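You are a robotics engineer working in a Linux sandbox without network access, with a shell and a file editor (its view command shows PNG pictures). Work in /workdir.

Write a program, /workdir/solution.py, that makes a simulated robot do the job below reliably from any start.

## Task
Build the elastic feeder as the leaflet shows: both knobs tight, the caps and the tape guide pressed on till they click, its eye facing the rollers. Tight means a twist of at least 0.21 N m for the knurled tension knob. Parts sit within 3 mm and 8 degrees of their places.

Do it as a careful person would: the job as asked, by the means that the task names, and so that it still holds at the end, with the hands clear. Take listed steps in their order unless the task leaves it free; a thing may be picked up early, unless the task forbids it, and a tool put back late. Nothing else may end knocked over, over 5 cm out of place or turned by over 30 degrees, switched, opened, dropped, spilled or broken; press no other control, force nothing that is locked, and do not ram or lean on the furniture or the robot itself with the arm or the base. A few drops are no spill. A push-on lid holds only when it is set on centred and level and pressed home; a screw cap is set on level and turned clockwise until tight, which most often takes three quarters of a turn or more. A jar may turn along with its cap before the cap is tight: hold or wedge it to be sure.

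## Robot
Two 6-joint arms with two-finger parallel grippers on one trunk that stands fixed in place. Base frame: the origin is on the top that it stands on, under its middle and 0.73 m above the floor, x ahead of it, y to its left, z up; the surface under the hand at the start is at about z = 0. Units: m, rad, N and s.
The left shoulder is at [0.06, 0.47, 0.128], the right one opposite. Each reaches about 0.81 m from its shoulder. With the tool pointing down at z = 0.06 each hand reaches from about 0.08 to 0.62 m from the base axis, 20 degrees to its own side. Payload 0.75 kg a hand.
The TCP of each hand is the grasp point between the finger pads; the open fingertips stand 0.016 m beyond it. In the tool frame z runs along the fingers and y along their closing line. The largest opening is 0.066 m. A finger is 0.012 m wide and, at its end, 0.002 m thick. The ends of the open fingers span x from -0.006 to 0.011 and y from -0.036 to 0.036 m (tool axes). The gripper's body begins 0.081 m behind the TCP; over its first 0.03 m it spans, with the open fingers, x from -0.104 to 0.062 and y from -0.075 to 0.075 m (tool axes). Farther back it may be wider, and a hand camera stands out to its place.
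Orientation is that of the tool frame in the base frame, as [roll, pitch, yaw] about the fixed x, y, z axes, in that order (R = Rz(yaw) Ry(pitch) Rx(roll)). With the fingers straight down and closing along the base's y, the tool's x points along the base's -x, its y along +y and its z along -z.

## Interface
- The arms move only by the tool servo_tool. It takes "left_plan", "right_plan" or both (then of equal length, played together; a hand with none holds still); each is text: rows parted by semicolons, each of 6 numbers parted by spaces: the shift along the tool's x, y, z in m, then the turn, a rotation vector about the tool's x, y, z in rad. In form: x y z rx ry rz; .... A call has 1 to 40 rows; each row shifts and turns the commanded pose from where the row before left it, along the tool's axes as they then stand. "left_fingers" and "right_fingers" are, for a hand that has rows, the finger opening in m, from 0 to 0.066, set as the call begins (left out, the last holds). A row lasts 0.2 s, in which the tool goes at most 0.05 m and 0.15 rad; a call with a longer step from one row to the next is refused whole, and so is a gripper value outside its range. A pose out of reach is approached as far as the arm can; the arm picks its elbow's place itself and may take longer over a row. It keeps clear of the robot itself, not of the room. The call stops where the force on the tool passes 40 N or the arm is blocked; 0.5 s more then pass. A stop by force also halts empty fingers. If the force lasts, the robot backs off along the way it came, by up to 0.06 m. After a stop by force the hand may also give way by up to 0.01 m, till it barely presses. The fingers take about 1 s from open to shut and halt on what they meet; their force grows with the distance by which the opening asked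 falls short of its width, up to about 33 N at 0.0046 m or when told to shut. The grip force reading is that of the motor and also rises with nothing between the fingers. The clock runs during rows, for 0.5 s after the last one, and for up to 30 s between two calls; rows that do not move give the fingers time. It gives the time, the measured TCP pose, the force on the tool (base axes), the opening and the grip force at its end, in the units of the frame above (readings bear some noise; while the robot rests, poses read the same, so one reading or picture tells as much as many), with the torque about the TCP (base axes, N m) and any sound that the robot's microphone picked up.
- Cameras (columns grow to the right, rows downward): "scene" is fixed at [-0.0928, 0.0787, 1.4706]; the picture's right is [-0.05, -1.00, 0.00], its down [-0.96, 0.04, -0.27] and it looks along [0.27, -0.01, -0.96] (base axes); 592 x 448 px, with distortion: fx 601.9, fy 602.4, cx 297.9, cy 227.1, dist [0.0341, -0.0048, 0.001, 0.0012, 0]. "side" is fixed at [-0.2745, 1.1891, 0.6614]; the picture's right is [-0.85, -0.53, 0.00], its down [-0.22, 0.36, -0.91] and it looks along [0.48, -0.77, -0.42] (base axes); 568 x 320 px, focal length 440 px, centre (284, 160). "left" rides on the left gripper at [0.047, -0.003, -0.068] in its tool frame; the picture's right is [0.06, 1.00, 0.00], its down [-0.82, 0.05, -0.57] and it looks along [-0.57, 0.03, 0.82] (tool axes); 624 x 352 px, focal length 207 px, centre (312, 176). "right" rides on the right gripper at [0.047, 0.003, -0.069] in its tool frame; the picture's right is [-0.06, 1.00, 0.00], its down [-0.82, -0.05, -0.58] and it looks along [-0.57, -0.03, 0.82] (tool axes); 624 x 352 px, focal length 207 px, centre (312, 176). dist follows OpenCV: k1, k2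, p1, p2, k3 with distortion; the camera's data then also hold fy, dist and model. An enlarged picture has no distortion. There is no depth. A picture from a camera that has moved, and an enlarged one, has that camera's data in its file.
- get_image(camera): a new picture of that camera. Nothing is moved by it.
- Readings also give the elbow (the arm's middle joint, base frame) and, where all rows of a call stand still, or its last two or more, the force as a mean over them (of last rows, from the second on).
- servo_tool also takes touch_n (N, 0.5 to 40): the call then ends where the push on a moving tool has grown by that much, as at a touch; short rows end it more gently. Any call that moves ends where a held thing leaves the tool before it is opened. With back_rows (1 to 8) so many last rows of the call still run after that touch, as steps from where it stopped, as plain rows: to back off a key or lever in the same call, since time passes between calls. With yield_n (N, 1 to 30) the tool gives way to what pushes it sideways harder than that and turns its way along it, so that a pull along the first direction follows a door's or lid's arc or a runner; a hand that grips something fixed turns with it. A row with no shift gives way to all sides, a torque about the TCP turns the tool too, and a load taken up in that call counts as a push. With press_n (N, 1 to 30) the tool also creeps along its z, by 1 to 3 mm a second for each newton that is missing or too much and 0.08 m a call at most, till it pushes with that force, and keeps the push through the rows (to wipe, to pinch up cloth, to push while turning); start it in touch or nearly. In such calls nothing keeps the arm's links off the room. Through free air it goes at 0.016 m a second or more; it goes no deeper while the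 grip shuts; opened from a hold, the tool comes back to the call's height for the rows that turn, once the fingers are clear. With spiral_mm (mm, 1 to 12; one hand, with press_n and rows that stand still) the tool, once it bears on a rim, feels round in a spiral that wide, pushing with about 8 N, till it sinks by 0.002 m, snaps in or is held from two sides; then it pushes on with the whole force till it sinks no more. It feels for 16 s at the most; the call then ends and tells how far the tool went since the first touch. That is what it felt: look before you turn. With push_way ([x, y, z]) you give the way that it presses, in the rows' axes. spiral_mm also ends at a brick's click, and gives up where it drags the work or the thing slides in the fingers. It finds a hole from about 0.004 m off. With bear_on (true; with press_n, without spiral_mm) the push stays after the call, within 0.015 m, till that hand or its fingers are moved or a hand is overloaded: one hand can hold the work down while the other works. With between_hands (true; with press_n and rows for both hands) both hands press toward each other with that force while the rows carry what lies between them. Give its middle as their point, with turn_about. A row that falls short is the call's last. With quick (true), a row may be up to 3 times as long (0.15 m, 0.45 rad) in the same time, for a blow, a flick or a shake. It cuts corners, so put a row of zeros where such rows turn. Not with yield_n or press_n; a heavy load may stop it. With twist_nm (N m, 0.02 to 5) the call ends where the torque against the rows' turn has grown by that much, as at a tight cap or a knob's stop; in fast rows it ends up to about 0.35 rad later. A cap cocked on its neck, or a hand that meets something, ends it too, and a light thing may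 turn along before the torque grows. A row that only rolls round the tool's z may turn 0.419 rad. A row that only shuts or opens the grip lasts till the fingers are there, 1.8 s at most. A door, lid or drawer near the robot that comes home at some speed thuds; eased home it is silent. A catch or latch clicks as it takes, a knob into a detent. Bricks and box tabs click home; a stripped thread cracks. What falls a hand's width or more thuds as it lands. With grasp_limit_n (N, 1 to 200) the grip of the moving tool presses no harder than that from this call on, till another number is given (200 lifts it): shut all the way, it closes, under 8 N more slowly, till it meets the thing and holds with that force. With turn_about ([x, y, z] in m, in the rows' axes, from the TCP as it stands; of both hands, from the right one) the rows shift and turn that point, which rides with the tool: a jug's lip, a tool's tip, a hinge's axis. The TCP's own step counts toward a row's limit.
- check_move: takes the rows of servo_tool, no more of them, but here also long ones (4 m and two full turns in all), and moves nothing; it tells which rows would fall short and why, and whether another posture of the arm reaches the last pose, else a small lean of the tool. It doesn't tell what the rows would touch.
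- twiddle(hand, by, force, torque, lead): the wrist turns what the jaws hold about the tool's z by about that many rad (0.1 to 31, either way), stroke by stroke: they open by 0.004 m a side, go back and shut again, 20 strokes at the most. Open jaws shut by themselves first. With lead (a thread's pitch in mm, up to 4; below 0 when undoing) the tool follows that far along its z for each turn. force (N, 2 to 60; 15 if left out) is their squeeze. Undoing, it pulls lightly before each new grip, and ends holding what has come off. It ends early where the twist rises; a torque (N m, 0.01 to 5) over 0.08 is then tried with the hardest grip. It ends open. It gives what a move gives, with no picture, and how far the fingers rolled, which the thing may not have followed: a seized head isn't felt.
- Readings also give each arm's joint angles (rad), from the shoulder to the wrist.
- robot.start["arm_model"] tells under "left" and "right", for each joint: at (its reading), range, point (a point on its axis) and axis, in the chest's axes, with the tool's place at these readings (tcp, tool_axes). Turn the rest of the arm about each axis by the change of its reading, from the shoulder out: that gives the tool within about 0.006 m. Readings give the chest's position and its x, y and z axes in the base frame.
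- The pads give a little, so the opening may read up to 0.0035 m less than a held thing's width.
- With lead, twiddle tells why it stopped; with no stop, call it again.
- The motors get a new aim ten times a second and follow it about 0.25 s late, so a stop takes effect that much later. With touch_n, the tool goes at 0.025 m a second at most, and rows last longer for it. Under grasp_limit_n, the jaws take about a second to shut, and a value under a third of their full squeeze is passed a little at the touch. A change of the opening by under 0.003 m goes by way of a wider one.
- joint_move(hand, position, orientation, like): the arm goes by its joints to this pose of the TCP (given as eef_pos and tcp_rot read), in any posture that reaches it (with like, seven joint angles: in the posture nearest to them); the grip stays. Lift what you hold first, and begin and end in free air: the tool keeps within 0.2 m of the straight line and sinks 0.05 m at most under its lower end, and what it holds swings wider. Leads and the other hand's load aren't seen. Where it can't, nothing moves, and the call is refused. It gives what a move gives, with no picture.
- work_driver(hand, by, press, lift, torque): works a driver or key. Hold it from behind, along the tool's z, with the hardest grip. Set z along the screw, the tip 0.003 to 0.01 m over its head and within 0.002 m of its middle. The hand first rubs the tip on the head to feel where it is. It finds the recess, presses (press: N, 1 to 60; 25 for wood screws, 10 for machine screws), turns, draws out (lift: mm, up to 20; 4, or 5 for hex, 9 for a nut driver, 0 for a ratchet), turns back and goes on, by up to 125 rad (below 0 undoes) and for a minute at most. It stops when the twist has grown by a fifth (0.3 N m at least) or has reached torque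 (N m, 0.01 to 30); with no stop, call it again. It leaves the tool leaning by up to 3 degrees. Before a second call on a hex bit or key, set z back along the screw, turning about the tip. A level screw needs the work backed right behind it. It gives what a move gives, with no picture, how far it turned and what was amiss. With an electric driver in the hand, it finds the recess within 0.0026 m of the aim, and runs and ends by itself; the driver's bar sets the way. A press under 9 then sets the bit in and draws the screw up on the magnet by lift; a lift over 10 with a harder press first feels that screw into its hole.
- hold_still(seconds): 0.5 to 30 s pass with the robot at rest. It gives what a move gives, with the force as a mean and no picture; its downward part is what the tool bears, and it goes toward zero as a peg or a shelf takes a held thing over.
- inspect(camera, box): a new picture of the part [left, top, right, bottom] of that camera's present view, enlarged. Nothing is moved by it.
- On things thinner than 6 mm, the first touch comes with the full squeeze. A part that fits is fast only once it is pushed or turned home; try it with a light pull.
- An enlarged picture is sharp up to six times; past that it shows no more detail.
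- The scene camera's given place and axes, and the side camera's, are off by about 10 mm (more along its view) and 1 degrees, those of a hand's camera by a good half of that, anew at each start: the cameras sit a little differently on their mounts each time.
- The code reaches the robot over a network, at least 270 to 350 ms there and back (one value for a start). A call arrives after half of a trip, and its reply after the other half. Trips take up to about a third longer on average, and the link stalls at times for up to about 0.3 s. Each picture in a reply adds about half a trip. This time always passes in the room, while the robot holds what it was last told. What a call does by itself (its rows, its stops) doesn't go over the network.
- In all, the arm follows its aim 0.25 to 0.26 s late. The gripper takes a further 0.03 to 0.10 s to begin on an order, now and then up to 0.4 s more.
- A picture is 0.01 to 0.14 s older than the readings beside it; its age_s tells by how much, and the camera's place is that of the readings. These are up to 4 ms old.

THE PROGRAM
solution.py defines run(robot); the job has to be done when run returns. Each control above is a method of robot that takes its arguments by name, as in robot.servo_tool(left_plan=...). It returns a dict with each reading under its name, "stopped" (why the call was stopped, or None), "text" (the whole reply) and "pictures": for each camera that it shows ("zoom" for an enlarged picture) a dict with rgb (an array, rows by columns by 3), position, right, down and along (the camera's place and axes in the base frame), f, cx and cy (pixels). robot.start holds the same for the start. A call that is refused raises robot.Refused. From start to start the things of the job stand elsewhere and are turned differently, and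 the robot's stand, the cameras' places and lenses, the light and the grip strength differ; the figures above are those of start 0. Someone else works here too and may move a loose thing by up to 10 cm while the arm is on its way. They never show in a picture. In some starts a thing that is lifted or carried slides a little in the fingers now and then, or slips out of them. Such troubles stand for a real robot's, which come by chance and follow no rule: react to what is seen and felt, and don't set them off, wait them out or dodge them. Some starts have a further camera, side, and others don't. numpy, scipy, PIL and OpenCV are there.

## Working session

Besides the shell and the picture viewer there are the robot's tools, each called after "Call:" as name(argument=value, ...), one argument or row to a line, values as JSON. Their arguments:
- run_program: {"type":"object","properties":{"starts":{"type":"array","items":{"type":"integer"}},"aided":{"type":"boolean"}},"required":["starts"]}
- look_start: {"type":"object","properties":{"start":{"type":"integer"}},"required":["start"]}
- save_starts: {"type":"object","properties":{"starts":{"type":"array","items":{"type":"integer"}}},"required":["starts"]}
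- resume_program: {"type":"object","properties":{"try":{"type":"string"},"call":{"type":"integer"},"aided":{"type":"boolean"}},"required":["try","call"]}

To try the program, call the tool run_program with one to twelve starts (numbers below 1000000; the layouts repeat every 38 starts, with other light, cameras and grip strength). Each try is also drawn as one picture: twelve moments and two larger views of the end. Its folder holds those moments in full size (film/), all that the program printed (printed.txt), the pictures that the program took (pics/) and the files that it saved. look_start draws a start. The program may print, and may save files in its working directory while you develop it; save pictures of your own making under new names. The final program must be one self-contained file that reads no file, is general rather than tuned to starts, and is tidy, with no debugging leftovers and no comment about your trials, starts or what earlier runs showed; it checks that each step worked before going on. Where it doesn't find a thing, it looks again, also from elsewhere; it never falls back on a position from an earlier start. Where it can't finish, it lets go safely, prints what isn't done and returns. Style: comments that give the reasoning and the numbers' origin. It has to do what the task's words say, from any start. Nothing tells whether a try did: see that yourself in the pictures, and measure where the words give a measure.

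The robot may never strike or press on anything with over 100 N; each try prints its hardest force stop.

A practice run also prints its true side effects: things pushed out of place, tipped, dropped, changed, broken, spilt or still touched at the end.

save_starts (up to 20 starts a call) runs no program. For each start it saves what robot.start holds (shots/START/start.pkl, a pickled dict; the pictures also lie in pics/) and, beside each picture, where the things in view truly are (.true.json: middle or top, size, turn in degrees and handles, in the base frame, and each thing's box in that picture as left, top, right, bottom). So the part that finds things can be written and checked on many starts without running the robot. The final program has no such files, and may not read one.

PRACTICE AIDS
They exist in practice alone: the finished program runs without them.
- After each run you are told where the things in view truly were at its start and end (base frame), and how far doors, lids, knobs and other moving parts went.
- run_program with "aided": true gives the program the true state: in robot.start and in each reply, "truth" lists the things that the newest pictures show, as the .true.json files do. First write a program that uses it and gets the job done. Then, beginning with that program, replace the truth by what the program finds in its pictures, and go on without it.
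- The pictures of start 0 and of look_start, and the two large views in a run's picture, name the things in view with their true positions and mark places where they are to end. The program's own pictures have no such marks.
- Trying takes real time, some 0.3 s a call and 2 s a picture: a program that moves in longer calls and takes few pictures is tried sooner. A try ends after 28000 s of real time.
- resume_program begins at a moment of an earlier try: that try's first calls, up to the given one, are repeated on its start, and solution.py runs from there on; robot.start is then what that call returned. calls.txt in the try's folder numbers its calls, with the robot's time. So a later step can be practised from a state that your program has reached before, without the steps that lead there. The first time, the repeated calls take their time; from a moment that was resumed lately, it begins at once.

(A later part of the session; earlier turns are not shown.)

```bash
cd /workdir && cat src/f_table.py src/g_plan.py
```

```text
# ---------------------------------------------------------------- the job, as the leaflet gives it

# The base's pins in its own frame, x toward the rollers: (x, y, radius, top) in mm, measured in close pictures.
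PINS = {name: np.array(size) * MM for name, size in {
    "front pin": (64, -42, 3, 60.5), "middle pin": (64, 0, 3, 52.5), "back pin": (64, 42, 3, 60.5), "end pin": (120, 0, 3, 26),
    "outer spindle": (-98, 12, 4, 104.5), "inner spindle": (-18, 12, 4, 104.5)}.items()}


class Step:
    """One part onto one pin. height: where its foot ends, in mm; the stack under it adds up to that."""

    def __init__(self, kind, pin, height, winding=None):
        self.kind, self.pin, self.winding = kind, pin, winding
        self.seat = frame((*PINS[pin][:2], height * MM))
        # Where the part first meets a pin: the bridge goes over the two taller ones first.
        self.entry = PINS["front pin" if kind == "bridge" else pin][3]
        # Where its foot comes to rest: a knob sinks only 3.2 mm, to the start of its thread.
        self.rest = self.entry - 3.2 * MM if kind == "knob" else height * MM
        self.clicks = kind in ("cap", "guide")

    def at(self, height):
        """The frame, on the base, of the part on its pin at this height."""
        return frame((*self.seat[:2, 3], height))

    def __str__(self):
        return "the %s on the %s" % (" ".join(filter(None, [self.winding, self.kind])), self.pin)


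STEPS = [Step("small roller", "front pin", 13), Step("large roller", "middle pin", 13), Step("small roller", "back pin", 13),
         Step("bridge", "middle pin", 43), Step("cap", "front pin", 52), Step("cap", "back pin", 52), Step("guide", "end pin", 13),
         Step("pad", "outer spindle", 13), Step("pad", "inner spindle", 13),
         Step("plate", "outer spindle", 21), Step("plate", "inner spindle", 21),
         Step("spool", "outer spindle", 30, "black"), Step("spool", "inner spindle", 30, "white"),
         Step("collar", "outer spindle", 82), Step("collar", "inner spindle", 82),
         Step("knob", "outer spindle", 94), Step("knob", "inner spindle", 94)]


class Part:
    def __init__(self, kind, pose, score):
        self.kind, self.shape, self.pose, self.score = kind, SHAPES[kind], pose, score
        self.step = None  # set from the moment that it heads for its pin
        self.shades = []
        self.crispness = 0.0  # of the last look at it in the hand
        self.silent_presses = 0

    @property
    def position(self):
        return self.pose[:3, 3]

    @property
    def winding(self):
        if not self.shades:
            return None
        return "black" if np.median(self.shades) < -0.9 else "white"

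    def overlaps(self, other):
        for a, b in ((self, other), (other, self)):
            x, y, _ = apply(inverse(a.pose), b.position)
            if a.shape.covers(x, y, b.shape.radius - 4 * MM):
                return True
        return False

    def seen(self, picture, pose):
        """Takes over a sighting (pose in the camera). Parts stand upright; only two have a direction."""
        if self.kind == "guide":
            pose = turn_to_eye(picture, pose, 90 * DEG)
        if self.kind == "spool":
            shade = winding_shade(picture, pose)
            self.shades += [] if shade is None else [shade]
        pose, yaw = picture.pose @ pose, heading(self.pose[:, 0])
        if self.kind in ORIENTED:
            # Half a turn changes nothing about them.
            yaw += wrap(2 * (heading(pose[:, 0]) - yaw)) / 2
        self.pose = frame((*pose[:2, 3], self.position[2]), about_z(yaw))


# ---------------------------------------------------------------- what stands in the way

class Relief:
    """The height of everything on the table, each thing widened by a margin."""
    CORNER, CELL = np.array([-0.3, -1.0]), 2 * MM

    def __init__(self, margin):
        self.margin, self.heights = margin, np.zeros((650, 1000), np.float32)

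    def add_post(self, at, radius, top):
        middle = (np.asarray(at[:2]) - self.CORNER) / self.CELL
        radius = (radius + self.margin) / self.CELL
        low, high = np.maximum(middle - radius, 0).astype(int), np.maximum(middle + radius + 2, 0).astype(int)
        window = self.heights[low[0]:high[0], low[1]:high[1]]
        i, j = np.indices(window.shape)
        np.maximum(window, top * (np.hypot(i + low[0] - middle[0], j + low[1] - middle[1]) <= radius), out=window)

    def add_block(self, pose, half, top):
        corners = apply(pose, np.array([[1, 1, 0], [1, -1, 0], [-1, -1, 0], [-1, 1, 0]]) * [*(half + self.margin), 0])
        layer = np.zeros_like(self.heights)
        cv2.fillConvexPoly(layer, np.round((corners[:, :2] - self.CORNER) / self.CELL)[:, ::-1].astype(np.int32), float(top))
        np.maximum(self.heights, layer, out=self.heights)

    def add_part(self, part, pose):
        if part.kind == "bridge":
            self.add_block(pose, part.shape.half, pose[2, 3] + part.shape.top)
        else:
            # The guide's eye is wider than its body.
            self.add_post(pose[:3, 3], 13 * MM if part.kind == "guide" else part.shape.radius, pose[2, 3] + part.shape.top)

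    def cells(self, points):
        return tuple(np.clip(np.round((points[:, :2] - self.CORNER) / self.CELL).astype(int), 0, np.array(self.heights.shape) - 1).T)

    def gaps(self, points):
        return points[:, 2] - self.heights[self.cells(points)]

    def headroom(self, points):
        """How far the lowest of these points is above what lies under it."""
        return self.gaps(points).min()

    def hides(self, point, eye):
        return self.headroom(point + unit(eye - point) * np.arange(0, min(0.6, np.linalg.norm(eye - point)), self.CELL)[:, None]) < 0


def lattice(xs, ys, z):
    return np.array([(x, y, z) for x in xs for y in ys], float) * MM


# The gripper's underside in the tool frame: the body, the camera's housing, the bracket opposite, the wrist.
BODY = np.vstack([lattice(np.linspace(-36, 36, 10), np.linspace(-75, 75, 19), -80),
                  lattice(np.linspace(38, 66, 5), np.linspace(-13, 13, 4), -61),
                  lattice(np.linspace(-106, -40, 9), np.linspace(-26, 26, 7), -85),
                  lattice(np.linspace(-115, 45, 9), np.linspace(-45, 45, 5), -150),
                  lattice(np.linspace(-50, 50, 5), np.linspace(-50, 50, 5), -220)])
# A finger's outer side: (z, from x, to x, thickness) in mm; it grows from the tip toward the body.
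FINGER = [(16, -3, 8, 3), (8, -6, 11, 6), (0, -8, 13, 10), (-10, -11, 16, 14), (-20, -14, 19, 18), (-40, -22, 25, 26), (-60, -25, 25, 26)]


def hand_points(*openings):
    fingers = [lattice(np.linspace(x0, x1, 5), [sign * (opening / MM / 2 + y) for sign in (-1, 1) for y in (1, thick)], z)
               for z, x0, x1, thick in FINGER for opening in openings]
    return np.vstack([BODY] + fingers)


# The score from which a sighting counts. The guide's wire and the spools' wood-like card lower theirs.
SURE = {kind: {"guide": 0.5, "spool": 0.66}.get(kind, 0.76) for kind in SHAPES}
# The crispness from which a close look counts.
CRISP = 0.33


class Table:
    """What is known of the things on the table."""

    def __init__(self, calibration):
        self.calibration, self.leaflet = calibration, None
        self.loose, self.fitted = [], []
        self.refuted = []  # sightings that a close look didn't bear out
        self.mishaps = []  # tool poses at which the present step has gone wrong

    def wanted(self, kind):
        return sum(step.kind == kind for step in STEPS) - sum(part.kind == kind for part in self.fitted)

    def missing(self):
        return [kind for kind in SHAPES if sum(part.kind == kind for part in self.loose) < self.wanted(kind)]

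    def assign(self, part, step):
        """Counts a part as fitted in this step or, with no step, as not fitted after all."""
        part.step = step
        self.fitted = [other for other in self.fitted if other is not part] + ([part] if step else [])

    def level(self, position):
        """The height of what a part here stands on."""
        return BASE_TOP if (abs(apply(inverse(self.calibration.base), position)[:2]) < BASE_HALF).all() else 0.0

    def relief(self, margin, without=()):
        relief, base = Relief(margin), self.calibration.base
        relief.add_block(base, BASE_HALF, BASE_TOP)
        for x, y, radius, top in PINS.values():
            relief.add_post(apply(base, [x, y, 0]), radius, top)
        for part in self.loose + self.fitted:
            if part not in without:
                relief.add_part(part, part.pose if part.step is None else base @ part.step.seat)
        # The robot's own pole and feet.
        relief.add_post((0.03, 0), 0.06, 0.04)
        relief.add_post((0.03, 0), 0.03, 1.0)
        for shoulder in SHOULDER.values():
            relief.add_post(shoulder, 0.105, 0.02)
            relief.add_post(shoulder, 0.07, 0.2)
        if self.leaflet is not None:
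            # A stair over the sloping card, and the prop behind it.
            back, half, high = LEAFLET
            for share in np.arange(0, 1, 1 / 12):
                front = share * back
                relief.add_block(self.leaflet @ frame((0.15 + front / 2, 0, 0)), np.array([0.15 - front / 2, half + 5 * MM]), high * (share + 1 / 12))
        return relief

    def absorb(self, picture, area=AREA, lenience=0.0):
        """Brings the list of loose parts up to date with what this picture shows of the area."""
        screen, eye = self.relief(1 * MM, self.loose), picture.pose[:3, 3]
        sightings = find_parts(picture, [kind for kind in SHAPES if self.wanted(kind)], self.level, area)
        taken = []
        for score, kind, pose in sorted(sightings, key=lambda sighting: -sighting[0]):
            new = Part(kind, pose, score)
            if score < SURE[kind] - lenience or screen.hides(apply(pose, UP * new.shape.height), eye) \
                    or any(new.overlaps(part) for part in taken) \
                    or any(part.kind == kind and new.overlaps(part) and score < part.score + 0.08 - 2 * lenience for part in self.refuted):
                continue
            # A far view can be off by more than a small part's size.
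            rivals = [part for part in self.loose if new.overlaps(part)
                      or part.kind == kind and part not in taken and np.linalg.norm(part.position - new.position) < 0.03]
            if any(part.kind != kind and part.score - SURE[part.kind] > score - SURE[kind] + 0.05 for part in rivals):
                continue
            part = next((part for part in rivals if part.kind == kind), None)
            if part is None:
                part = Part(kind, frame((0, 0, self.level(new.position))), score)
                #D dbg('new', kind, new.position[:2].round(3), round(score, 2), [p.kind for p in rivals])
            part.seen(picture, inverse(picture.pose) @ pose)
            part.score = max(part.score, score)
            self.loose = [other for other in self.loose if other not in rivals] + [part]
            taken.append(part)
        # A part is gone where bare wood shows all over its place.
        for part in [part for part in self.loose if part not in taken and part.kind != "spool"]:
            at = picture.project(apply(part.pose, grid(part.shape.radius + 6 * MM, 2 * MM, [part.shape.height])))[None]
            if picture.shows(at).all() and picture.sample(at, picture.likeness("wood")).mean() > 0.95:
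                #D dbg('gone', part.kind, part.position[:2].round(3))
                self.loose.remove(part)


# ---------------------------------------------------------------- choosing the arm and the grip

# How far above a part's foot the fingertips stay, in mm: deep grips hold best and press in line.
TIP_HEIGHT = {"small roller": 7, "large roller": 7, "spool": 22, "guide": 8, "cap": 4.5, "knob": 3,
              "collar": 2.5, "bridge": 2, "pad": 2, "plate": 2}
# Leaning the fingers outward lengthens the reach by 0.2 m per rad.
TILTS = np.array([0.0, 0.12, 0.24, 0.36, 0.48])
# The gap between each open finger and a part: wide to take it, narrow among the pins.
WIDE_GAP, NARROW_GAP = 8 * MM, 4 * MM


def grip_on(part, yaw, tilt):
    """The tool's pose in the frame of a part that it holds."""
    tool = pointing_down((0, 0, 0), yaw, tilt)
    tips = TIP_HEIGHT[part.kind] * MM
    held = min(part.shape.height - tips, 0.024)
    # The middle of the pads' touch lies on the part's axis. The fingers are centred 2 mm off the tool's z,
    # but a knob belongs on that z, round which the wrist rolls.
    tool[:2, 3] = -apply(tool, [0 if part.kind == "knob" else 2 * MM, 0, 0.016 - held / 2])[:2]
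    tool[2, 3] = tips - apply(tool, [6 * MM, 0, 0.016])[2]
    return tool


def rise_over(part):
    """How far the hand rises from its grip until the fingertips are level with the part's top."""
    return part.shape.top - TIP_HEIGHT[part.kind] * MM


def opening_for(part, gap):
    return min(0.066, 2 * (part.shape.radius + gap))


def turns_allowed(part):
    """Yaws of a grip in the part's frame: the bridge is held across, the guide's eye must lie between the fingers."""
    if part.kind == "bridge":
        return np.array([-90, 90]) * DEG
    if part.kind == "guide":
        return np.array([-110, -100, -90, -80, -70, 70, 80, 90, 100, 110]) * DEG
    return np.arange(-180, 180, 10) * DEG


class Surroundings:
    """The table as it is for one part: all else on it, with ever wider margins."""

    def __init__(self, table, part):
        self.part, self.mishaps, self.base = part, table.mishaps, table.calibration.base
        self.reliefs = [table.relief(margin, [part]) for margin in (1.5 * MM, 4 * MM, 8 * MM, 14 * MM)]

    def site(self, pose, gap=WIDE_GAP):
        return Site(self, pose, rise_over(self.part) + 0.03, gap)

    def pin_site(self, step):
        return Site(self, self.base @ step.at(step.rest), step.entry - step.rest + 0.02, NARROW_GAP)

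    def free_sites(self, near, count=10):
        """Free places on the table, at least 4 cm apart and as close as can be to all the points near."""
        relief, shape = self.reliefs[0], self.part.shape
        room = cv2.distanceTransform((relief.heights == 0).astype(np.uint8), cv2.DIST_L2, 5) * relief.CELL
        places = places_in(np.array([[0.1, -0.5], [0.56, 0.5]]), 0.01)
        # Close to its shoulder an arm has to fold up too far.
        places = places[np.min([np.linalg.norm((places - shoulder)[:, :2], axis=1) for shoulder in SHOULDER.values()], 0) > 0.26]
        spare = room[relief.cells(places)] - shape.radius
        # Room for the fingers is worth a longer reach.
        rank = np.max([np.linalg.norm(places[:, :2] - point[:2], axis=1) for point in near], 0) - 2 * np.minimum(spare, 0.04)
        chosen, sites = [], []
        for i in np.argsort(rank):
            if len(chosen) < count and spare[i] > 0.012 and all(np.linalg.norm(places[i] - other) > 0.04 for other in chosen):
                poses = [on_table(*places[i, :2], yaw) for yaw in (np.arange(0, 180, 30) * DEG if self.part.kind in ORIENTED else [0])]
                poses = [pose for pose in poses if self.reliefs[2].headroom(apply(pose, shape.foot)) >= 0]
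                chosen += [places[i]] if poses else []
                sites += [self.site(pose) for pose in poses]
        return sites


class Site:
    """A place where a part is taken or put, with the room round it. The hand comes down to it by rise."""

    def __init__(self, surroundings, pose, rise, gap):
        self.surroundings, self.part, self.pose, self.rise, self.gap = surroundings, surroundings.part, pose, rise, gap
        self.points = hand_points(opening_for(self.part, 0), opening_for(self.part, gap))
        self.known = {}

    def cost(self, arm, grip):
        """How awkward this grip is here, from 0 to about 8; infinite where it can't be had."""
        tool = self.pose @ grip
        q = np.array([arm.readings_at(tool), arm.readings_at(shifted(tool, UP * self.rise))])
        spare = min((q - JOINT_LOW).min(), (JOINT_HIGH - q).min())
        if spare < 0.02:
            return np.inf
        points = apply(tool, self.points)
        room = sum(relief.headroom(points) > 0 for relief in self.surroundings.reliefs)
        # What has gone wrong from one side is better tried from another.
        mishaps = sum(np.linalg.norm((tool - other)[:2, 3]) < 0.03 and np.linalg.norm(turn_of(inverse(tool) @ other)) < 0.4
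                      for other in self.surroundings.mishaps)
        return (np.inf, 6, 2, 0.5, 0)[room] + 8 * max(0, 0.25 - spare) + 6 * max(0, q[0, 2] - 2.5) + 0.1 * abs(q[0, 5]) + 2 * mishaps

    def costs(self, arm):
        """The costs of all grips, by tilt and yaw."""
        if arm not in self.known:
            self.known[arm] = np.array([[self.cost(arm, grip_on(self.part, yaw, tilt)) for yaw in turns_allowed(self.part)]
                                        for tilt in TILTS])
        return self.known[arm]


class Carry:
    """The best way for one hand to take a part from source to target; its cost is infinite if there is none."""

    def __init__(self, arms, source, target):
        self.source, self.target, self.part = source, target, source.part
        yaws = turns_allowed(self.part)
        # A knob's knurled rim holds poorly in leaning fingers.
        leaning = (14 if self.part.kind == "knob" else 4) * TILTS[:, None, None]
        total = np.array([source.costs(arm)[:, :, None] + target.costs(arm)[:, None] + leaning for arm in arms])
        if self.part.kind in ORIENTED:
            # These fit only one way round, or half a turn from it.
            total[..., abs(np.sin(yaws[:, None] - yaws)) > 0.01] = np.inf
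        best = hand, tilt, first, last = np.unravel_index(np.argmin(total), total.shape)
        self.cost, self.arm = total[best], arms[hand]
        self.grip, self.spin = grip_on(self.part, yaws[first], TILTS[tilt]), yaws[last] - yaws[first]


def plan_step(table, arms, part, step):
    """The next carry that brings this part to its seat, and the cost of all that are needed.

    Where no hand can do it well alone, the part is first put down where the other hand can take it.
    """
    surroundings, plans = Surroundings(table, part), []
    target = surroundings.pin_site(step)
    for gap, surcharge in ((WIDE_GAP, 0), (NARROW_GAP, 4)):
        source = surroundings.site(part.pose, gap)
        direct = Carry(arms, source, target)
        plans.append((direct.cost + surcharge, direct))
        for spot in surroundings.free_sites(SHOULDER.values()) if direct.cost > 4 else []:
            first = Carry(arms, source, spot)
            plans.append((first.cost + Carry(arms, spot, target).cost + 4 + surcharge, first))
        if min(cost for cost, _ in plans) < 10:
            break
    cost, carry = min(plans, key=lambda plan: plan[0])
    return cost, carry, carry.target is target


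def plan_strokes(table, arms, knob, pose):
    """The arm, its tilt and its yaws, clockwise, for the longest strokes on a knob at this pose; None if there are none."""
    site, yaws = Site(Surroundings(table, knob), pose, rise_over(knob) + 0.02, WIDE_GAP), turns_allowed(knob)
    plans = []
    for arm in arms:
        for tilt, costs in zip(TILTS, site.costs(arm)):
            for first in range(len(yaws)):
                order = (first - np.arange(len(yaws))) % len(yaws)
                length = np.argmin(costs[order] < 5)
                if length > 3:
                    merit = length - 10 * (tilt > 0) - 20 * tilt - 2 * costs[order[:length]].mean()
                    plans.append((merit, arm, tilt, yaws[first] - 10 * DEG * np.arange(length)))
    return max(plans, key=lambda plan: plan[0])[1:] if plans else None


# ---------------------------------------------------------------- the way there

def yaw_of(tool):
    return heading(tool[:3, 1]) - np.pi / 2


def route(arm, goal, points, roomy, tight):
    """Tool poses from where the arm is to goal: round its shoulder, and as high as things on the way need.

    Beside things too tall to pass over, the relief with the tight margin counts in place of the roomy one.
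    """
    start, pivot = arm.aimed_pose, SHOULDER[arm.side]
    ends = []
    for T in (start, goal):
        angle, waist = heading(T[:3, 3] - pivot), heading(T[:3, 3] - T[:3, 2] * HAND - pivot)
        ends.append([np.hypot(*(T[:2, 3] - pivot[:2])), angle, T[2, 3], wrap(yaw_of(T) - waist) + wrap(waist - angle)])
    ends = np.array(ends)
    lean = [about_z(-yaw_of(T)) @ T[:3, :3] for T in (start, goal)]
    change = ends[1] - ends[0]
    count = int(max(np.hypot(change[0], change[1] * ends[:, 0].max()) / 0.025, abs(change[1] + change[3]) / 0.1,
                    abs(change[3]) / 0.1)) + 2
    apart = np.maximum(0, abs(np.subtract.outer(np.arange(count), np.arange(count))) - 1)
    ways = []
    for inward in (0, 0.04, 0.08, 0.14, 0.22):
        poses, lift, blocked = [], [], 0
        for share in np.linspace(0, 1, count):
            r, angle, z, yaw = ends[0] + change * share
            r -= inward * min(1, 1.5 * np.sin(np.pi * share))
            turn = about_z(angle + yaw) @ lean[0] @ turn_by(turn_of(lean[0].T @ lean[1]) * share)
            poses.append(frame((pivot[0] + r * np.cos(angle), pivot[1] + r * np.sin(angle), z), turn))
            below = apply(poses[-1], points)
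            # Any loose part may have been moved, so the way also clears the tallest of them everywhere.
            gaps = [np.minimum(relief.gaps(below), below[:, 2] - SHAPES["spool"].top) for relief in (roomy, tight)]
            # No lift clears the robot's pole: such a way only counts as a bad one.
            blocked += sum(gap.min() < -0.4 for gap in gaps)
            needs = [0.015 - gap[gap > -0.4].min(initial=0.015) for gap in gaps]
            lift.append(needs[int(needs[0] > needs[1] + 0.12)])
        # Rise one step early and sink one late, and no steeper than 1 in 1.
        lift = (np.array(lift) - 0.025 * apart).max(1)
        poses = [shifted(T, UP * min(up, 0.3)) for T, up in zip(poses, lift)]
        ways.append((lift.max() + 0.3 * inward + 0.2 * blocked + 0.05 * sum(not arm.reaches(T) for T in poses), poses))
    return min(ways, key=lambda way: way[0])[1]
```

```bash
cd /workdir && sed -n 1,330p src/h_work.py
```

```text
# ---------------------------------------------------------------- doing the job

class Setback(Exception):
    """Something went wrong that a fresh attempt can mend."""


class Unfinished(Exception):
    """The job can't go on."""


# At this height the fingertips, and whatever they hold, are above the finished feeder.
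CLEAR = 0.17
# A knob counts as tight at this reading, which includes up to 0.06 N m of the wrist's friction.
# That is well over the 0.21 N m asked, and well under the 0.55 N m at which the fingers slip.
TIGHT = 0.36
# The knobs' thread: its pitch, and more turning (rad) than its 39 rad of length can take.
PITCH, LONGEST_TURN = 1.25 * MM, 60


def resting(arm, aside=False):
    """Where an idle hand waits: out of the other's way, or (aside) out of the scene camera's view as well."""
    sign = np.sign(SHOULDER[arm.side][1])
    return pointing_down((0.12, 0.76 * sign, 0.3), 1.36 * sign) if aside else pointing_down((0.33, 0.5 * sign, 0.3), 0)


class Job:
    # Views of the base (back, height, yaw, tilt) that differ enough to tell the joints' offsets apart.
    VIEWS = [(0.1, 0.24, 0, 0), (0.1, 0.2, 1.3, 0), (0.1, 0.2, -1.3, 0), (0.02, 0.17, 0, 0.45), (0.2, 0.2, 0, 0.3)]

    def __init__(self, robot):
        self.calibration = Calibration()
        self.arms = [Arm(robot, side, self.calibration) for side in SHOULDER]
        self.overview, self.table = Overview(robot), Table(self.calibration)
        self.base_lost = False
        self.hint = None  # where a part that has gone missing was last known to be
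        self.done = []

    # ------------------------------------------------------------ moving

    def check(self, arm):
        if arm.load and arm.width < 1.5 * MM:
            raise Setback("the %s slipped out" % arm.load.kind)
        if arm.hitch or np.linalg.norm((arm.pose - arm.aimed_pose)[:3, 3]) > 0.02:
            arm.lost = True
            raise Setback("the %s arm was held up: %s" % (arm.side, arm.hitch or "it didn't arrive"))

    def lift(self, arm):
        """Takes a hand straight up out of whatever it is among."""
        if arm.aimed_pose[2, 3] < CLEAR - 5 * MM:
            arm.rise(CLEAR - arm.aimed_pose[2, 3])
        if arm.lost:
            arm.jump(arm.aimed_pose)

    def travel(self, arm, goal, fingers=None):
        """Takes a hand over everything on the table to goal, after the other has made room."""
        other = self.arms[arm is self.arms[0]]
        if abs(other.pose[1, 3]) < 0.45 or other.pose[2, 3] < 0.25:
            self.move(other, resting(other))
        self.move(arm, goal, fingers)

    def move(self, arm, goal, fingers=None):
        if arm.lost:
            self.lift(arm)
        points = hand_points(arm.width, fingers or arm.width)
        if arm.load:
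            points = np.vstack([points, apply(inverse(arm.grip), np.vstack([arm.load.shape.foot, np.zeros(3)]))])
        arm.land(goal, route(arm, goal, points, *(self.table.relief(margin, [arm.load]) for margin in (15 * MM, 2 * MM))), fingers)
        self.check(arm)

    def clear_view(self):
        for arm in self.arms:
            if np.linalg.norm((arm.pose - resting(arm, aside=True))[:3, 3]) > 0.08:
                self.travel(arm, resting(arm, aside=True))
        return self.overview.look()

    def view_of(self, arm, point, back, height, yaw=0.0, tilt=0.0):
        """A tool pose whose camera looks at point from the shoulder's side, drawn in until it is free and in reach."""
        way, relief, points = heading(point - SHOULDER[arm.side]), self.table.relief(15 * MM), hand_points(0.066)
        for back in back + np.arange(0, 0.4, 0.02):
            pose = pointing_down((*(point - about_z(way)[:, 0] * back)[:2], height), way + yaw, tilt)
            if arm.reaches(pose) and relief.headroom(apply(pose, points)) > 0.015:
                return pose
        return None

    def sweep(self, near=None):
        """Pictures from the hands, with the area that each shows well; first those closest to near."""
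        spots = [(arm, SHOULDER[arm.side] + about_z(angle * np.sign(SHOULDER[arm.side][1]))[:, 0] * reach)
                 for arm in self.arms for angle, reach in ((0.3, 0.34), (0.2, 0.56), (-0.3, 0.56), (-0.5, 0.3), (-0.75, 0.56), (-1.2, 0.45))]
        if near is not None:
            spots.sort(key=lambda spot: np.linalg.norm((spot[1] - near)[:2]))
        for arm, spot in spots:
            yield self.look_down(arm, spot), around(spot, 0.2)

    def look_down(self, arm, spot):
        pose = self.view_of(arm, spot, 0.1, 0.22)
        self.travel(arm, resting(arm) if pose is None else pose, fingers=0.066)
        return arm.look()

    def nearest_arm(self, position):
        return min(self.arms, key=lambda arm: np.linalg.norm(position - SHOULDER[arm.side]))

    # ------------------------------------------------------------ getting to know the table

    def base_in(self, picture):
        """The base's pose in this picture's camera, the right way round, or None."""
        place = find_base(picture)
        spread = np.diag([0.02, 0.02, 0.03, 0.02, 0.02, 0.05]) ** 2
        fit = place is not None and fit_base(picture, inverse(picture.pose) @ on_table(*place), spread, 30)
        verdict = lettering(picture, fit[0]) if fit else 0
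        #D dbg('base_in', place, verdict)
        if abs(verdict) < 0.08:
            return None
        return fit[0] if verdict > 0 else fit[0] @ frame(turn=about_z(np.pi))

    def locate_base(self):
        """Finds the base anew: in the scene picture, else with the hands."""
        for picture, _ in chain([(self.clear_view(), AREA)], self.sweep(np.array([0.25, 0, 0]))):
            pose = self.base_in(picture)
            if pose is not None:
                pose = picture.pose @ pose
                return self.calibration.place_base([*pose[:2, 3], heading(pose[:, 0])], 0.02)
        raise Unfinished("the feeder base isn't to be found")

    def calibrate(self, arm):
        """Looks at the base from several sides until the arm's errors are known; returns the pictures."""
        for _ in range(3):
            pictures = []
            for view in self.VIEWS:
                pose = self.view_of(arm, self.calibration.base[:3, 3], *view)
                if pose is not None:
                    self.travel(arm, pose, fingers=0.066)
                    picture = arm.look()
                    if self.calibration.see_base(arm.side, arm.q, picture, 60 if len(pictures) < 3 else 14) is not None:
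                        pictures.append((picture, arm.q))
            if len(pictures) >= len(self.VIEWS) - 1:
                for picture, q in pictures:
                    picture.pose = self.calibration.camera(arm.side, q)
                return [picture for picture, _ in pictures]
            self.locate_base()
        raise Unfinished("the %s hand can't make out the base" % arm.side)

    def prepare(self):
        for arm in self.arms:
            arm.jump(resting(arm))
        self.locate_base()
        pictures = [picture for arm in self.arms for picture in self.calibrate(arm)]
        whole = self.clear_view()
        pose = self.base_in(whole)
        if pose is not None:
            correction = self.calibration.base @ inverse(pose) @ inverse(whole.pose)
            # A camera is a few centimetres and degrees off at most; more would mean that the base has moved.
            if np.linalg.norm((whole.pose @ pose - self.calibration.base)[:3, 3]) < 0.06 and np.linalg.norm(turn_of(correction)) < 6 * DEG:
                self.overview.correction, whole.pose = correction, correction @ whole.pose
        self.table.leaflet = find_leaflet(pictures + [whole])
        #D dbg('leaflet', None if self.table.leaflet is None else self.table.leaflet[:2, 3])
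        for picture in self.overview.tiles(whole, places_in(AREA, 0.02)):
            self.table.absorb(picture)
        # Every part is also something to keep clear of, so all are sought before any is touched.
        for picture in pictures:
            if self.table.missing():
                self.table.absorb(picture, around(self.calibration.base[:3, 3], 0.25))
        if self.table.missing():
            for picture, area in self.sweep():
                self.table.absorb(picture, area)
                if not self.table.missing():
                    break
        #D dbg('missing', self.table.missing())
        return True

    def search(self, found, near):
        """Looks again until found(): from above the place near, then everywhere, each time less strictly."""
        def looks():
            if near is not None:
                yield self.look_down(self.nearest_arm(near), near), around(near, 0.18)
            whole = self.clear_view()
            for area in ([] if near is None else [around(near, 0.12)]) + [AREA]:
                for picture in self.overview.tiles(whole, places_in(area, 0.02)):
                    yield picture, AREA
            yield from self.sweep(near)

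        for lenience in (0, 0.1, 0.2):
            for picture, area in looks():
                self.table.absorb(picture, area, lenience)
                if found():
                    return True
        return False

    # ------------------------------------------------------------ close looks

    def see_loose(self, arm, part, slack):
        """A loose part's pose from an enlarged picture; a part that isn't there is struck off."""
        picture, bridge = arm.zoom_on(part.shape, part.pose, slack + 4 * MM), part.kind == "bridge"
        steps = steps_of(span(slack, MM), span(slack, MM), 0, 0, 0, span(slack / 0.1 * bridge, 1 * DEG))
        pose, score = fit_shape(picture, part.shape, inverse(picture.pose) @ part.pose, steps, [0.02, 0.02, 0.8 * MM, 0.002, 0.002, 0.2 * bridge])
        #D before = part.pose; note_fit('table', part, picture, pose, score, 0)
        if score < CRISP:
            self.table.loose.remove(part)
            self.table.refuted.append(part)
            #D dbg('measure', part.kind, 'FAILED', round(score, 2))
            raise Setback("the %s isn't where it was seen" % part.kind)
        part.seen(picture, pose)
        #D dbg('measure', part.kind, ((part.pose - before)[:2, 3] / MM).round(1), 'yaw', round(heading(part.pose[:, 0]) / DEG), 'z', round((picture.pose @ pose)[2, 3] / MM, 1), round(score, 2))
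        # The height as this camera sees it is the one that fits this hand.
        return frame((picture.pose @ pose)[:3, 3], part.pose[:3, :3])

    def see_load(self, arm):
        """Measures how the held part sits in the fingers, where it may have slid or tipped; False if it can't."""
        part, grip, best = arm.load, arm.grip, CRISP
        # Shutting shifts a part between the fingers. After that it can only slide along the pads or turn between them.
        near = [0.4 * MM, 0.4 * MM, 1 * MM, 0.008, 0.015, 0.01] if part.crispness else [1 * MM, 2 * MM, 0.6 * MM, 0.01, 0.015, 0.03]
        far = [0.01, near[1], 0.01, near[3], 0.5, near[5]]
        usual = max(0.45, 0.85 * part.crispness)
        for reach, sideways, lean, spread in ((2 * MM, 2 * MM, 3 * DEG, near), (9 * MM, 1 * MM, 33 * DEG, far)):
            picture = arm.zoom_on(part.shape, arm.pose @ inverse(grip), reach + 3 * MM)
            tool = inverse(picture.pose) @ arm.pose
            steps = steps_of(span(reach, MM), span(sideways, MM), span(reach, MM), 0, span(lean, 3 * DEG), 0)
            pose, score = fit_shape(picture, part.shape, tool @ inverse(grip), steps, np.r_[spread[:5], spread[5] * (part.kind == "bridge")],
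                                    pivot=grip @ frame((0, 0, 8 * MM)))
            #D note_fit('hand', part, picture, pose, score, 0); d = six_of(grip @ inverse(tool) @ pose); dbg('load', part.kind, ((inverse(tool) @ pose)[:3, 3] / MM).round(1), 'moved', (d[:3] / MM).round(1), (d[3:] / DEG).round(1), round(score, 2))
            if score > best:
                arm.grip = inverse(turn_to_eye(picture, pose, 20 * DEG) if part.kind == "guide" else pose) @ tool
                part.crispness, best = score, score + 0.03
            if score > usual:
                break
        return best > CRISP

    def see_base(self, arm):
        """The base's pose as this hand sees it now; what is left of the arm's errors is then the same for both."""
        picture = arm.look()
        self.calibration.loosen_base(0.3 * MM)
        pose = self.calibration.see_base(arm.side, arm.q, picture, 14)
        if pose is None:
            self.base_lost = True
            raise Setback("the base isn't where it was")
        return self.calibration.camera(arm.side, arm.q) @ pose

    def see_on_pin(self, arm, part, base, highest):
        """A part's frame on the base if it shows on its pin with its foot no higher than that, else None."""
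        step, lowest = part.step, part.step.seat[2, 3] - 3 * MM
        middle = base @ step.at((lowest + highest) / 2)
        picture = arm.zoom_on(part.shape, middle, (highest - lowest) / 3 + 4 * MM)
        # The pin holds it to within half a millimetre sideways.
        steps = steps_of(span(0.6 * MM, 0.6 * MM), span(0.6 * MM, 0.6 * MM), span((highest - lowest) / 2, 0.7 * MM), 0, 0, 0)
        pose, score = fit_shape(picture, part.shape, inverse(picture.pose) @ middle, steps,
                                [0.4 * MM, 0.4 * MM, 0.1, 0.005, 0.005, 0.005 * (part.kind == "bridge")])
        found = inverse(base) @ picture.pose @ (turn_to_eye(picture, pose, 90 * DEG) if part.kind == "guide" else pose)
        #D note_fit('pin', part, picture, pose, score, 0, inverse(picture.pose) @ base @ step.seat); dbg('on pin', part.kind, ((found - step.seat)[:3, 3] / MM).round(1), 'yaw %.1f' % (heading(found[:, 0]) / DEG), round(score, 2))
        # What lies under a part has edges much like its own, the rollers' for the bridge most of all.
        if score < (0.6 if part.kind == "bridge" else 0.39) or np.linalg.norm((found - step.seat)[:2, 3]) > 3 * MM:
            return None
        return frame(found[:3, 3], about_z(heading(found[:, 0])))

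    # ------------------------------------------------------------ taking and putting down

    def grasp(self, arm, part, grip, pose, locate):
        """Lines the open fingers up just over a part, goes down and shuts them.

        locate() measures the part's pose anew; the last one is returned.
        """
        for _ in range(3):
            for _ in range(3):
                if not arm.settle(shifted(pose @ grip, UP * (rise_over(part) + 6 * MM)), 1.2 * MM):
                    break
                self.check(arm)
                pose = locate()
            arm.jump(pose @ grip)
            if 1.2 * MM < -arm.miss(pose @ grip)[2] < 6 * MM and not arm.hitch:
                arm.jump(shifted(pose @ grip, UP * arm.miss(pose @ grip)[2]))
            self.check(arm)
            if np.linalg.norm(arm.miss(pose @ grip)[:3]) < 2.5 * MM:
                break
            arm.rise(rise_over(part) + 0.012)
        self.shut_on(arm, part)
        arm.load, arm.grip, part.crispness = part, inverse(pose) @ arm.pose, 0.0
        return pose

    def shut_on(self, arm, part):
        opening = arm.width
        arm.set_fingers(0)
        if not arm.holds(part):
            arm.set_fingers(opening)
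            raise Setback("the fingers missed the %s" % part.kind)

    def pick(self, carry, winding):
        arm, part = carry.arm, carry.part
        planned = part.pose
        self.travel(arm, shifted(part.pose @ carry.grip, UP * max(rise_over(part) + 0.03, 0.065)), opening_for(part, carry.source.gap))
        self.table.absorb(arm.look(), around(part.position, 0.1))
        if part not in self.table.loose:
            raise Setback("the %s has gone" % part.kind)
        pose = self.see_loose(arm, part, 10 * MM)
        if winding and part.winding != winding:
            raise Setback("this spool isn't the %s one" % winding)
        site = Surroundings(self.table, part).site(part.pose, carry.source.gap)
        if site.cost(arm, carry.grip) > carry.source.cost(arm, carry.grip) + 2.5 or abs(six_of(inverse(planned) @ part.pose)[5]) > 0.3:
            raise Setback("things lie otherwise than planned")
        self.grasp(arm, part, carry.grip, pose, lambda: self.see_loose(arm, part, 4 * MM))
        self.table.loose.remove(part)
        # From here on the part's frame is turned so that it ends square with its target's.
        arm.grip = frame(turn=about_z(carry.spin)) @ arm.grip
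        self.see_load(arm)

    def release(self, arm, gap):
        """Lets go. The push is taken off first, or the hand would lurch down as it opens."""
        part = arm.load
        arm.ease()
        arm.load = None
        arm.set_fingers(opening_for(part, gap))

    def put_down(self, arm, site):
        part = arm.load
        self.travel(arm, shifted(site.pose @ arm.grip, UP * 0.07))
        self.see_load(arm)
        tool = site.pose @ arm.grip
        if not np.isfinite(site.cost(arm, arm.grip)):
            # A part that has tipped far in the fingers rights itself on the table.
            tool = site.pose @ grip_on(part, yaw_of(arm.grip), 0)
        arm.land(shifted(tool, UP * 0.012))
        self.check(arm)
        arm.go(tool, step=4 * MM, rest=1)
        arm.push(3)
        pose = arm.pose @ inverse(arm.grip)
        part.pose = on_table(*pose[:2, 3], heading(pose[:, 0]) if part.kind in ORIENTED else 0)
        self.release(arm, site.gap)
        self.table.loose.append(part)
        arm.rise(rise_over(part) + 0.02)

    def put_aside(self, arm):
```

```bash
cd /workdir && sed -n 331,640p src/h_work.py; sed -n 35,64p src/b_base.py
```

```text
        """Puts the held part down at whichever free place nearby suits the way that it is held."""
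        part = arm.load
        self.table.assign(part, None)
        sites = Surroundings(self.table, part).free_sites([arm.pose[:3, 3], SHOULDER[arm.side]])
        options = [(site.cost(arm, grip) + surcharge, yaw, site) for site in sites
                   for yaw in ([0, np.pi] if part.kind in ORIENTED else np.arange(0, 360, 20) * DEG)
                   for grip, surcharge in ((frame(turn=about_z(yaw)) @ arm.grip, 0), (grip_on(part, yaw + yaw_of(arm.grip), 0), 10))]
        cost, yaw, site = min(options, key=lambda option: option[0], default=(np.inf, 0, None))
        if not np.isfinite(cost):
            raise Unfinished("there is no place to put the %s down" % part.kind)
        arm.grip = frame(turn=about_z(yaw)) @ arm.grip
        self.put_down(arm, site)

    # ------------------------------------------------------------ fitting a part

    def offset(self, arm, step):
        """Looks at the held part and the base: the base's pose, the part's worst miss sideways, and its height."""
        if not self.see_load(arm):
            raise Setback("the %s can't be made out in the hand" % step.kind)
        base = self.see_base(arm)
        pose, bores = inverse(base) @ arm.pose @ inverse(arm.grip), arm.load.shape.bores * [1, 1, 0]
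        miss = np.linalg.norm((apply(pose, bores) - apply(step.seat, bores))[:, :2], axis=1).max()
        #D dbg('offset', ((pose - step.seat)[:2, 3] / MM).round(2), 'miss %.2f' % (miss / MM), 'over entry %.1f' % ((pose[2, 3] - step.entry) / MM), (turn_of(pose) / DEG).round(1))
        return base, miss, pose[2, 3]

    @staticmethod
    def felt_height(arm, base):
        return (inverse(base) @ arm.pose @ inverse(arm.grip))[2, 3]

    def line_up(self, arm, step):
        """Brings the held part to 6 mm over its pin's tip; returns the base's pose, or None if it isn't in line."""
        # A bore is 0.5 mm wider in radius than its pin, and the bevels lead in as much again.
        for within in np.array([0.6, 0.6, 0.6, 0.6, 0.8, 0.8, 1.0]) * MM:
            base = self.offset(arm, step)[0]
            seated = base @ step.at(step.rest) @ arm.grip
            room = self.table.relief(0, [arm.load]).headroom(apply(seated, hand_points(arm.width)))
            if not arm.reaches(seated) or room < -5 * MM:
                raise Setback("the %s sits too badly in the fingers" % step.kind)
            if not arm.settle(base @ step.at(step.entry + 6 * MM) @ arm.grip, within):
                return base
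            self.check(arm)
        return None

    def thread(self, arm, step):
        """Lines the held part up over its pin and lowers it onto the tip; returns the base's pose."""
        self.table.assign(arm.load, step)
        self.hint = apply(self.calibration.base, step.at(0)[:3, 3])
        self.travel(arm, self.calibration.base @ step.at(step.entry + 0.018) @ arm.grip)
        for _ in range(3):
            base = self.line_up(arm, step)
            if base is None:
                continue
            # On the tip it would stay 6 mm short; the arm is soft enough for that to do no harm.
            arm.jump(base @ step.at(step.entry - 6 * MM) @ arm.grip)
            self.check(arm)
            blocked = self.felt_height(arm, base) > step.entry - 2 * MM
            #D dbg('entered', step.kind, '%.1f' % ((self.felt_height(arm, base) - step.entry) / MM), 'BLOCKED' if blocked else '')
            # A click in the pause for a picture would go unheard.
            if step.clicks and not blocked:
                return base
            base, miss, height = self.offset(arm, step)
            if miss < 1.5 * MM and height < step.entry - (1.6 if step.kind == "knob" else 3) * MM:
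                return base
            arm.rise(0.018)
            self.check(arm)
        raise Setback("the %s won't go onto the pin" % step.kind)

    def press(self, arm, step, base):
        """Takes the held part down its pin, pushes it home and lets go; returns the height at which it was felt to stop."""
        arm.sounds.clear()
        height = (inverse(base) @ arm.aimed_pose @ inverse(arm.grip))[2, 3]
        # The arm pushes with 1 to 2 N for each mm that it aims too low, so short stages keep a jam harmless.
        for stage in np.linspace(height, step.rest, int(abs(height - step.rest) / 0.016) + 2)[1:]:
            arm.go(base @ step.at(stage) @ arm.grip, step=4 * MM, rest=1)
            if self.felt_height(arm, base) > stage + 9 * MM or arm.hitch:
                break
        else:
            # It takes about 9 N to click; at 23 N the fingers slide.
            for force in [12, 20] if step.clicks else [3]:
                if "snap" not in arm.sounds[-1:] and not arm.hitch:
                    arm.push(force)
        height = self.felt_height(arm, base)
        #D dbg('pressed', step.kind, 'height %.1f' % ((height - step.rest) / MM), arm.sounds)
        self.release(arm, NARROW_GAP)
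        return height

    def confirm(self, arm, part, felt):
        """Sees that a part just let go is home, and takes the hand off it."""
        step = part.step
        seen = self.see_on_pin(arm, part, self.see_base(arm), max(felt, step.rest) + 8 * MM)
        arm.rise(max(step.entry - step.rest, part.shape.top) + 0.01)
        # With the pin through it a part can't have gone elsewhere, even if the picture shows it poorly. A knob can.
        if seen is None and step.kind == "knob" or (felt if seen is None else seen[2, 3]) > step.rest + 2.5 * MM:
            raise Setback("%s isn't down" % step)
        if seen is not None and step.kind == "guide" and abs(heading(seen[:, 0])) > 6 * DEG:
            raise Setback("the guide's eye doesn't face the rollers")
        if step.clicks and "snap" not in arm.sounds[-1:]:
            # What stays silent and down under two more full pushes has clicked unheard between two calls.
            part.silent_presses = 1 if arm.sounds else part.silent_presses + 1
            if part.silent_presses < 3:
                raise Setback("%s hasn't clicked" % step)

    def visit(self, arm, part, grip, gap):
        """Brings the open hand over a part's pin; returns the base's pose and the part's frame on it."""
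        step = part.step
        self.travel(arm, self.calibration.base @ step.at(step.entry + rise_over(part) + 0.012) @ grip, opening_for(part, gap))
        for _ in range(2):
            base = self.see_base(arm)
            seen = self.see_on_pin(arm, part, base, step.entry + 2 * MM)
            if seen is not None:
                return base, seen
            arm.land(shifted(arm.aimed_pose, UP * 0.02))
            self.check(arm)
        self.table.assign(part, None)
        raise Setback("the %s isn't on its pin" % part.kind)

    def retake(self, part):
        """Takes a fresh hold of a part that is on its pin but not known to be home; returns the arm and the base's pose."""
        site = Surroundings(self.table, part).pin_site(part.step)
        carry = Carry(self.arms, site, site)
        if not np.isfinite(carry.cost):
            raise Unfinished("no hand can get at %s" % part.step)
        base, seen = self.visit(carry.arm, part, carry.grip, NARROW_GAP)
        pose = self.grasp(carry.arm, part, carry.grip, base @ seen, lambda: self.see_base(carry.arm) @ seen)
        return carry.arm, pose @ inverse(seen)

    # ------------------------------------------------------------ the knobs

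    def stroke(self, arm, knob, tool, yaw, last):
        """Turns the held knob from yaw toward last, or until it is tight; returns the yaw reached and whether it is.

        tool(yaw) is the hand's pose.
        """
        twists, stiff = [], True
        while yaw > last + 0.09:
            # The twist grows by about 0.7 N m per rad, so once it is felt it is read after every step of 0.08 rad.
            path = [arm.readings_at(tool(turn)) for turn in np.arange(yaw, last, -0.08)[1:36]]
            if stiff:
                arm.follow(path[:1], rest=2)
            else:
                arm.follow(path, rest=2, twist_nm=0.14)
            yaw += wrap(yaw_of(arm.aimed_pose) - yaw_of(tool(yaw)))
            twist = arm.steady_twist() if stiff and arm.twist > 0.13 else 0.0
            twists = twists + [twist] if twist else []
            stiff = bool(arm.hitch) or arm.twist > 0.13 or twist > 0.13
            #D dbg('stroke', 'yaw %.2f' % yaw, 'twist %.3f %.3f' % (arm.twist, twist))
            # A twist that stops growing means that the fingers or the base are giving way: more would only shove it.
            stalled = len(twists) > 3 and twist < twists[-4] + 0.04
            if twist > TIGHT or stalled and np.mean(twists[-3:]) > 0.29:
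                return yaw, True
            if stalled or not arm.holds(knob):
                raise Setback("the knob won't take more twist")
        return yaw, False

    def tighten(self, knob):
        """Screws a knob down, stroke by stroke, until it is tight."""
        step, opening = knob.step, opening_for(knob, WIDE_GAP)
        plan = plan_strokes(self.table, self.arms, knob, self.calibration.base @ step.at(step.rest))
        if plan is None:
            raise Unfinished("no hand can turn %s" % step)
        arm, tilt, yaws = plan
        base, seen = self.visit(arm, knob, grip_on(knob, yaws[0], tilt), WIDE_GAP)
        height, turned, tight = min(seen[2, 3], step.rest), 0.0, False

        def tool(yaw, rise=0.0):
            # The knob is upright, however the base seems to lean.
            return frame(apply(base, step.at(height + rise)[:3, 3]), self.calibration.base[:3, :3]) @ grip_on(knob, yaw, tilt)

        while not tight:
            if turned > LONGEST_TURN:
                raise Unfinished("%s doesn't get tight" % step)
            # The knob belongs on the axis that the wrist rolls round.
            for _ in range(4):
                base = self.see_base(arm)
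                if not arm.settle(tool(yaws[0]), 0.9 * MM):
                    break
                self.check(arm)
            self.shut_on(arm, knob)
            try:
                # Aiming a little low lets the hand follow the thread.
                yaw, tight = self.stroke(arm, knob, lambda turn: tool(turn, -1.5 * MM), yaws[0], yaws[-1])
            finally:
                arm.set_fingers(opening)
            turned += yaws[0] - yaw
            height = max(height - PITCH * (yaws[0] - yaw) / (2 * np.pi), step.seat[2, 3])
            #D dbg('turned %.2f' % turned, tight)
            if arm.lost and not tight:
                self.travel(arm, tool(yaws[0], rise_over(knob) + 0.012))
            elif not tight:
                arm.land(tool(yaws[0]), [tool(turn, 4 * MM) for turn in yaws[yaws > yaw][::-3]])
                self.check(arm)
        seen = self.see_on_pin(arm, knob, self.see_base(arm), step.entry)
        arm.rise(rise_over(knob) + 0.02)
        if seen is not None and seen[2, 3] > step.seat[2, 3] + 3.5 * MM:
            raise Unfinished("%s is stiff before it is down" % step)

    # ------------------------------------------------------------ one step, with fresh attempts

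    def fetch(self, step):
        """Picks up a part for this step; returns the arm, or None if it was only put within the other hand's reach."""
        def candidates():
            return [part for part in self.table.loose if part.kind == step.kind and part.winding in (step.winding, None)]

        if not candidates() and not self.search(candidates, self.hint):
            raise Unfinished("the %s isn't to be found" % step.kind)
        cost, carry, direct = min((plan_step(self.table, self.arms, part, step) for part in candidates()),
                                  key=lambda plan: plan[0] - 10 * plan[1].part.score)
        arm, part = carry.arm, carry.part
        self.hint = part.position
        #D dbg('==', step, arm.side, 'cost %.1f' % cost, 'direct' if direct else 'via %s' % carry.target.pose[:2, 3], part.position[:2].round(3), 'tilt %.2f' % np.arccos(-carry.grip[2, 2]))
        if not np.isfinite(cost):
            self.table.absorb(self.look_down(self.nearest_arm(part.position), part.position), around(part.position, 0.15))
            raise Setback("no hand can take the %s" % part.kind)
        self.pick(carry, step.winding)
        return arm if direct else self.put_down(arm, carry.target)

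    def attempt(self, step):
        """One go at a step, from however far it has got; True once the step is done."""
        part = next((part for part in self.table.fitted if part.step is step), None)
        if part is None:
            arm = self.fetch(step)
            if arm is None:
                return False
            part, base = arm.load, self.thread(arm, step)
            self.confirm(arm, part, self.press(arm, step, base))
        elif step.kind != "knob":
            arm, base = self.retake(part)
            self.confirm(arm, part, self.press(arm, step, base))
        if step.kind == "knob":
            self.tighten(part)
        return True

    def recover(self):
        """Frees both hands. What is still held is put down; what was dropped is sought by the next attempt."""
        for arm in self.arms:
            self.lift(arm)
            if arm.load:
                arm.set_fingers(0)
                if arm.width < 1.5 * MM:
                    part, arm.load, self.hint = arm.load, None, arm.pose[:3, 3] * [1, 1, 0]
                    # Only what slips out right over its pin can have fallen onto it.
                    if part.step and np.linalg.norm((apply(self.calibration.base, part.step.seat[:3, 3]) - self.hint)[:2]) > 0.03:
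                        self.table.assign(part, None)
        for arm in self.arms:
            if arm.load:
                self.put_aside(arm)
        if self.base_lost:
            self.locate_base()
            self.calibrate(self.nearest_arm(self.calibration.base[:3, 3]))
            self.base_lost = False

    def insist(self, action, troubled=False):
        """Repeats an action, with the hands freed after each setback, until it reports success."""
        reason, self.hint, self.table.mishaps = "a part is put down and taken up again without end", None, []
        for _ in range(12):
            try:
                if troubled:
                    self.recover()
                troubled = False
                if action():
                    return
            except Setback as setback:
                #D dbg('SETBACK', setback)
                troubled, reason = True, setback
                self.table.mishaps += [arm.pose for arm in self.arms if arm.pose[2, 3] < 0.2]
        raise Unfinished(reason)

    def build(self):
        self.insist(self.prepare)
        for step in STEPS:
            self.insist(lambda: self.attempt(step))
            self.done.append(step)
            #D note_step(self, step)

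    def stand_clear(self):
        """Puts down whatever is held and takes both hands away."""
        self.base_lost = False
        self.insist(self.clear_view, troubled=True)


def run(robot):
    job = Job(robot)
    #D KEEP['job'] = job
    try:
        job.build()
        print("The feeder is built.")
    except (Unfinished, robot.Refused) as reason:
        undone = [str(step) for step in STEPS if step not in job.done]
        #D undone = undone[:1]; dbg('UNFINISHED', reason)
        print("Stopped because %s. Not done: %s." % (reason, "; ".join(undone)))
    try:
        job.stand_clear()
    except (Unfinished, robot.Refused) as reason:
        print("The hands aren't clear: %s." % reason)

def fit_base(picture, guess, covariance, reach):
    """The base's pose in the camera from the edges where green meets wood, sought within reach pixels.

    Returns the pose, the edges' information matrix and that of the guess, or None.
    """
    tint, light = greenness(picture.rgb), picture.rgb.sum(-1)
    layers = np.dstack([(tint > 0.02) & (light > 70), (tint < -0.03) & (light > 130),
                        picture.rgb[..., 1] - picture.rgb[..., 0]]).astype(np.float32)
    pose, prior = guess, np.linalg.inv(covariance)
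    for width in [w for w in (60, 30, 14) if w <= reach] + [6, 3, 3]:
        points, along, outward = box_outline(BASE_HALF, BASE_FOOT, BASE_TOP, BASE_BEVEL, inverse(pose)[:3, 3])
        at, normal = edge_normals(picture, pose, points, along, outward)
        steps = np.arange(-width - 4, width + 4.1, 0.5)
        green, wood, level = np.moveaxis(picture.sample(at[:, None] + normal[:, None] * steps[:, None], layers), -1, 0)
        k = np.arange(8, len(steps) - 8)
        clean = np.minimum.reduce([green[:, k - 4], green[:, k - 7], wood[:, k + 4], wood[:, k + 7]]) > 0.9
        best = k[np.argmax(np.where(clean, level[:, k - 1] - level[:, k + 1] - 0.05 * abs(steps[k]), -1e9), 1)]
        seen = clean.any(1) & (apply(pose, points)[:, 2] > 0.02)
        if seen.sum() < 30:
            return None
        # The share of green in the pixels across the edge places it to a fraction of a pixel.
        across = np.take_along_axis(level, best[:, None] + np.arange(-5, 6), 1)[seen]
        share = (across - across[:, -1:]) / (across[:, :1] - across[:, -1:])
        offset = steps[best[seen] - 5] + (share.sum(1) - 0.5) * 0.5
        pose, information, miss = fit_outline(picture, pose, points[seen], at[seen] + normal[seen] * offset[:, None],
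                                              normal[seen], max(0.25, width / 10), guess, prior)
    if (abs(miss) < 0.5).sum() < max(30, 0.6 * len(miss)):
        return None
    return pose, information, prior
```

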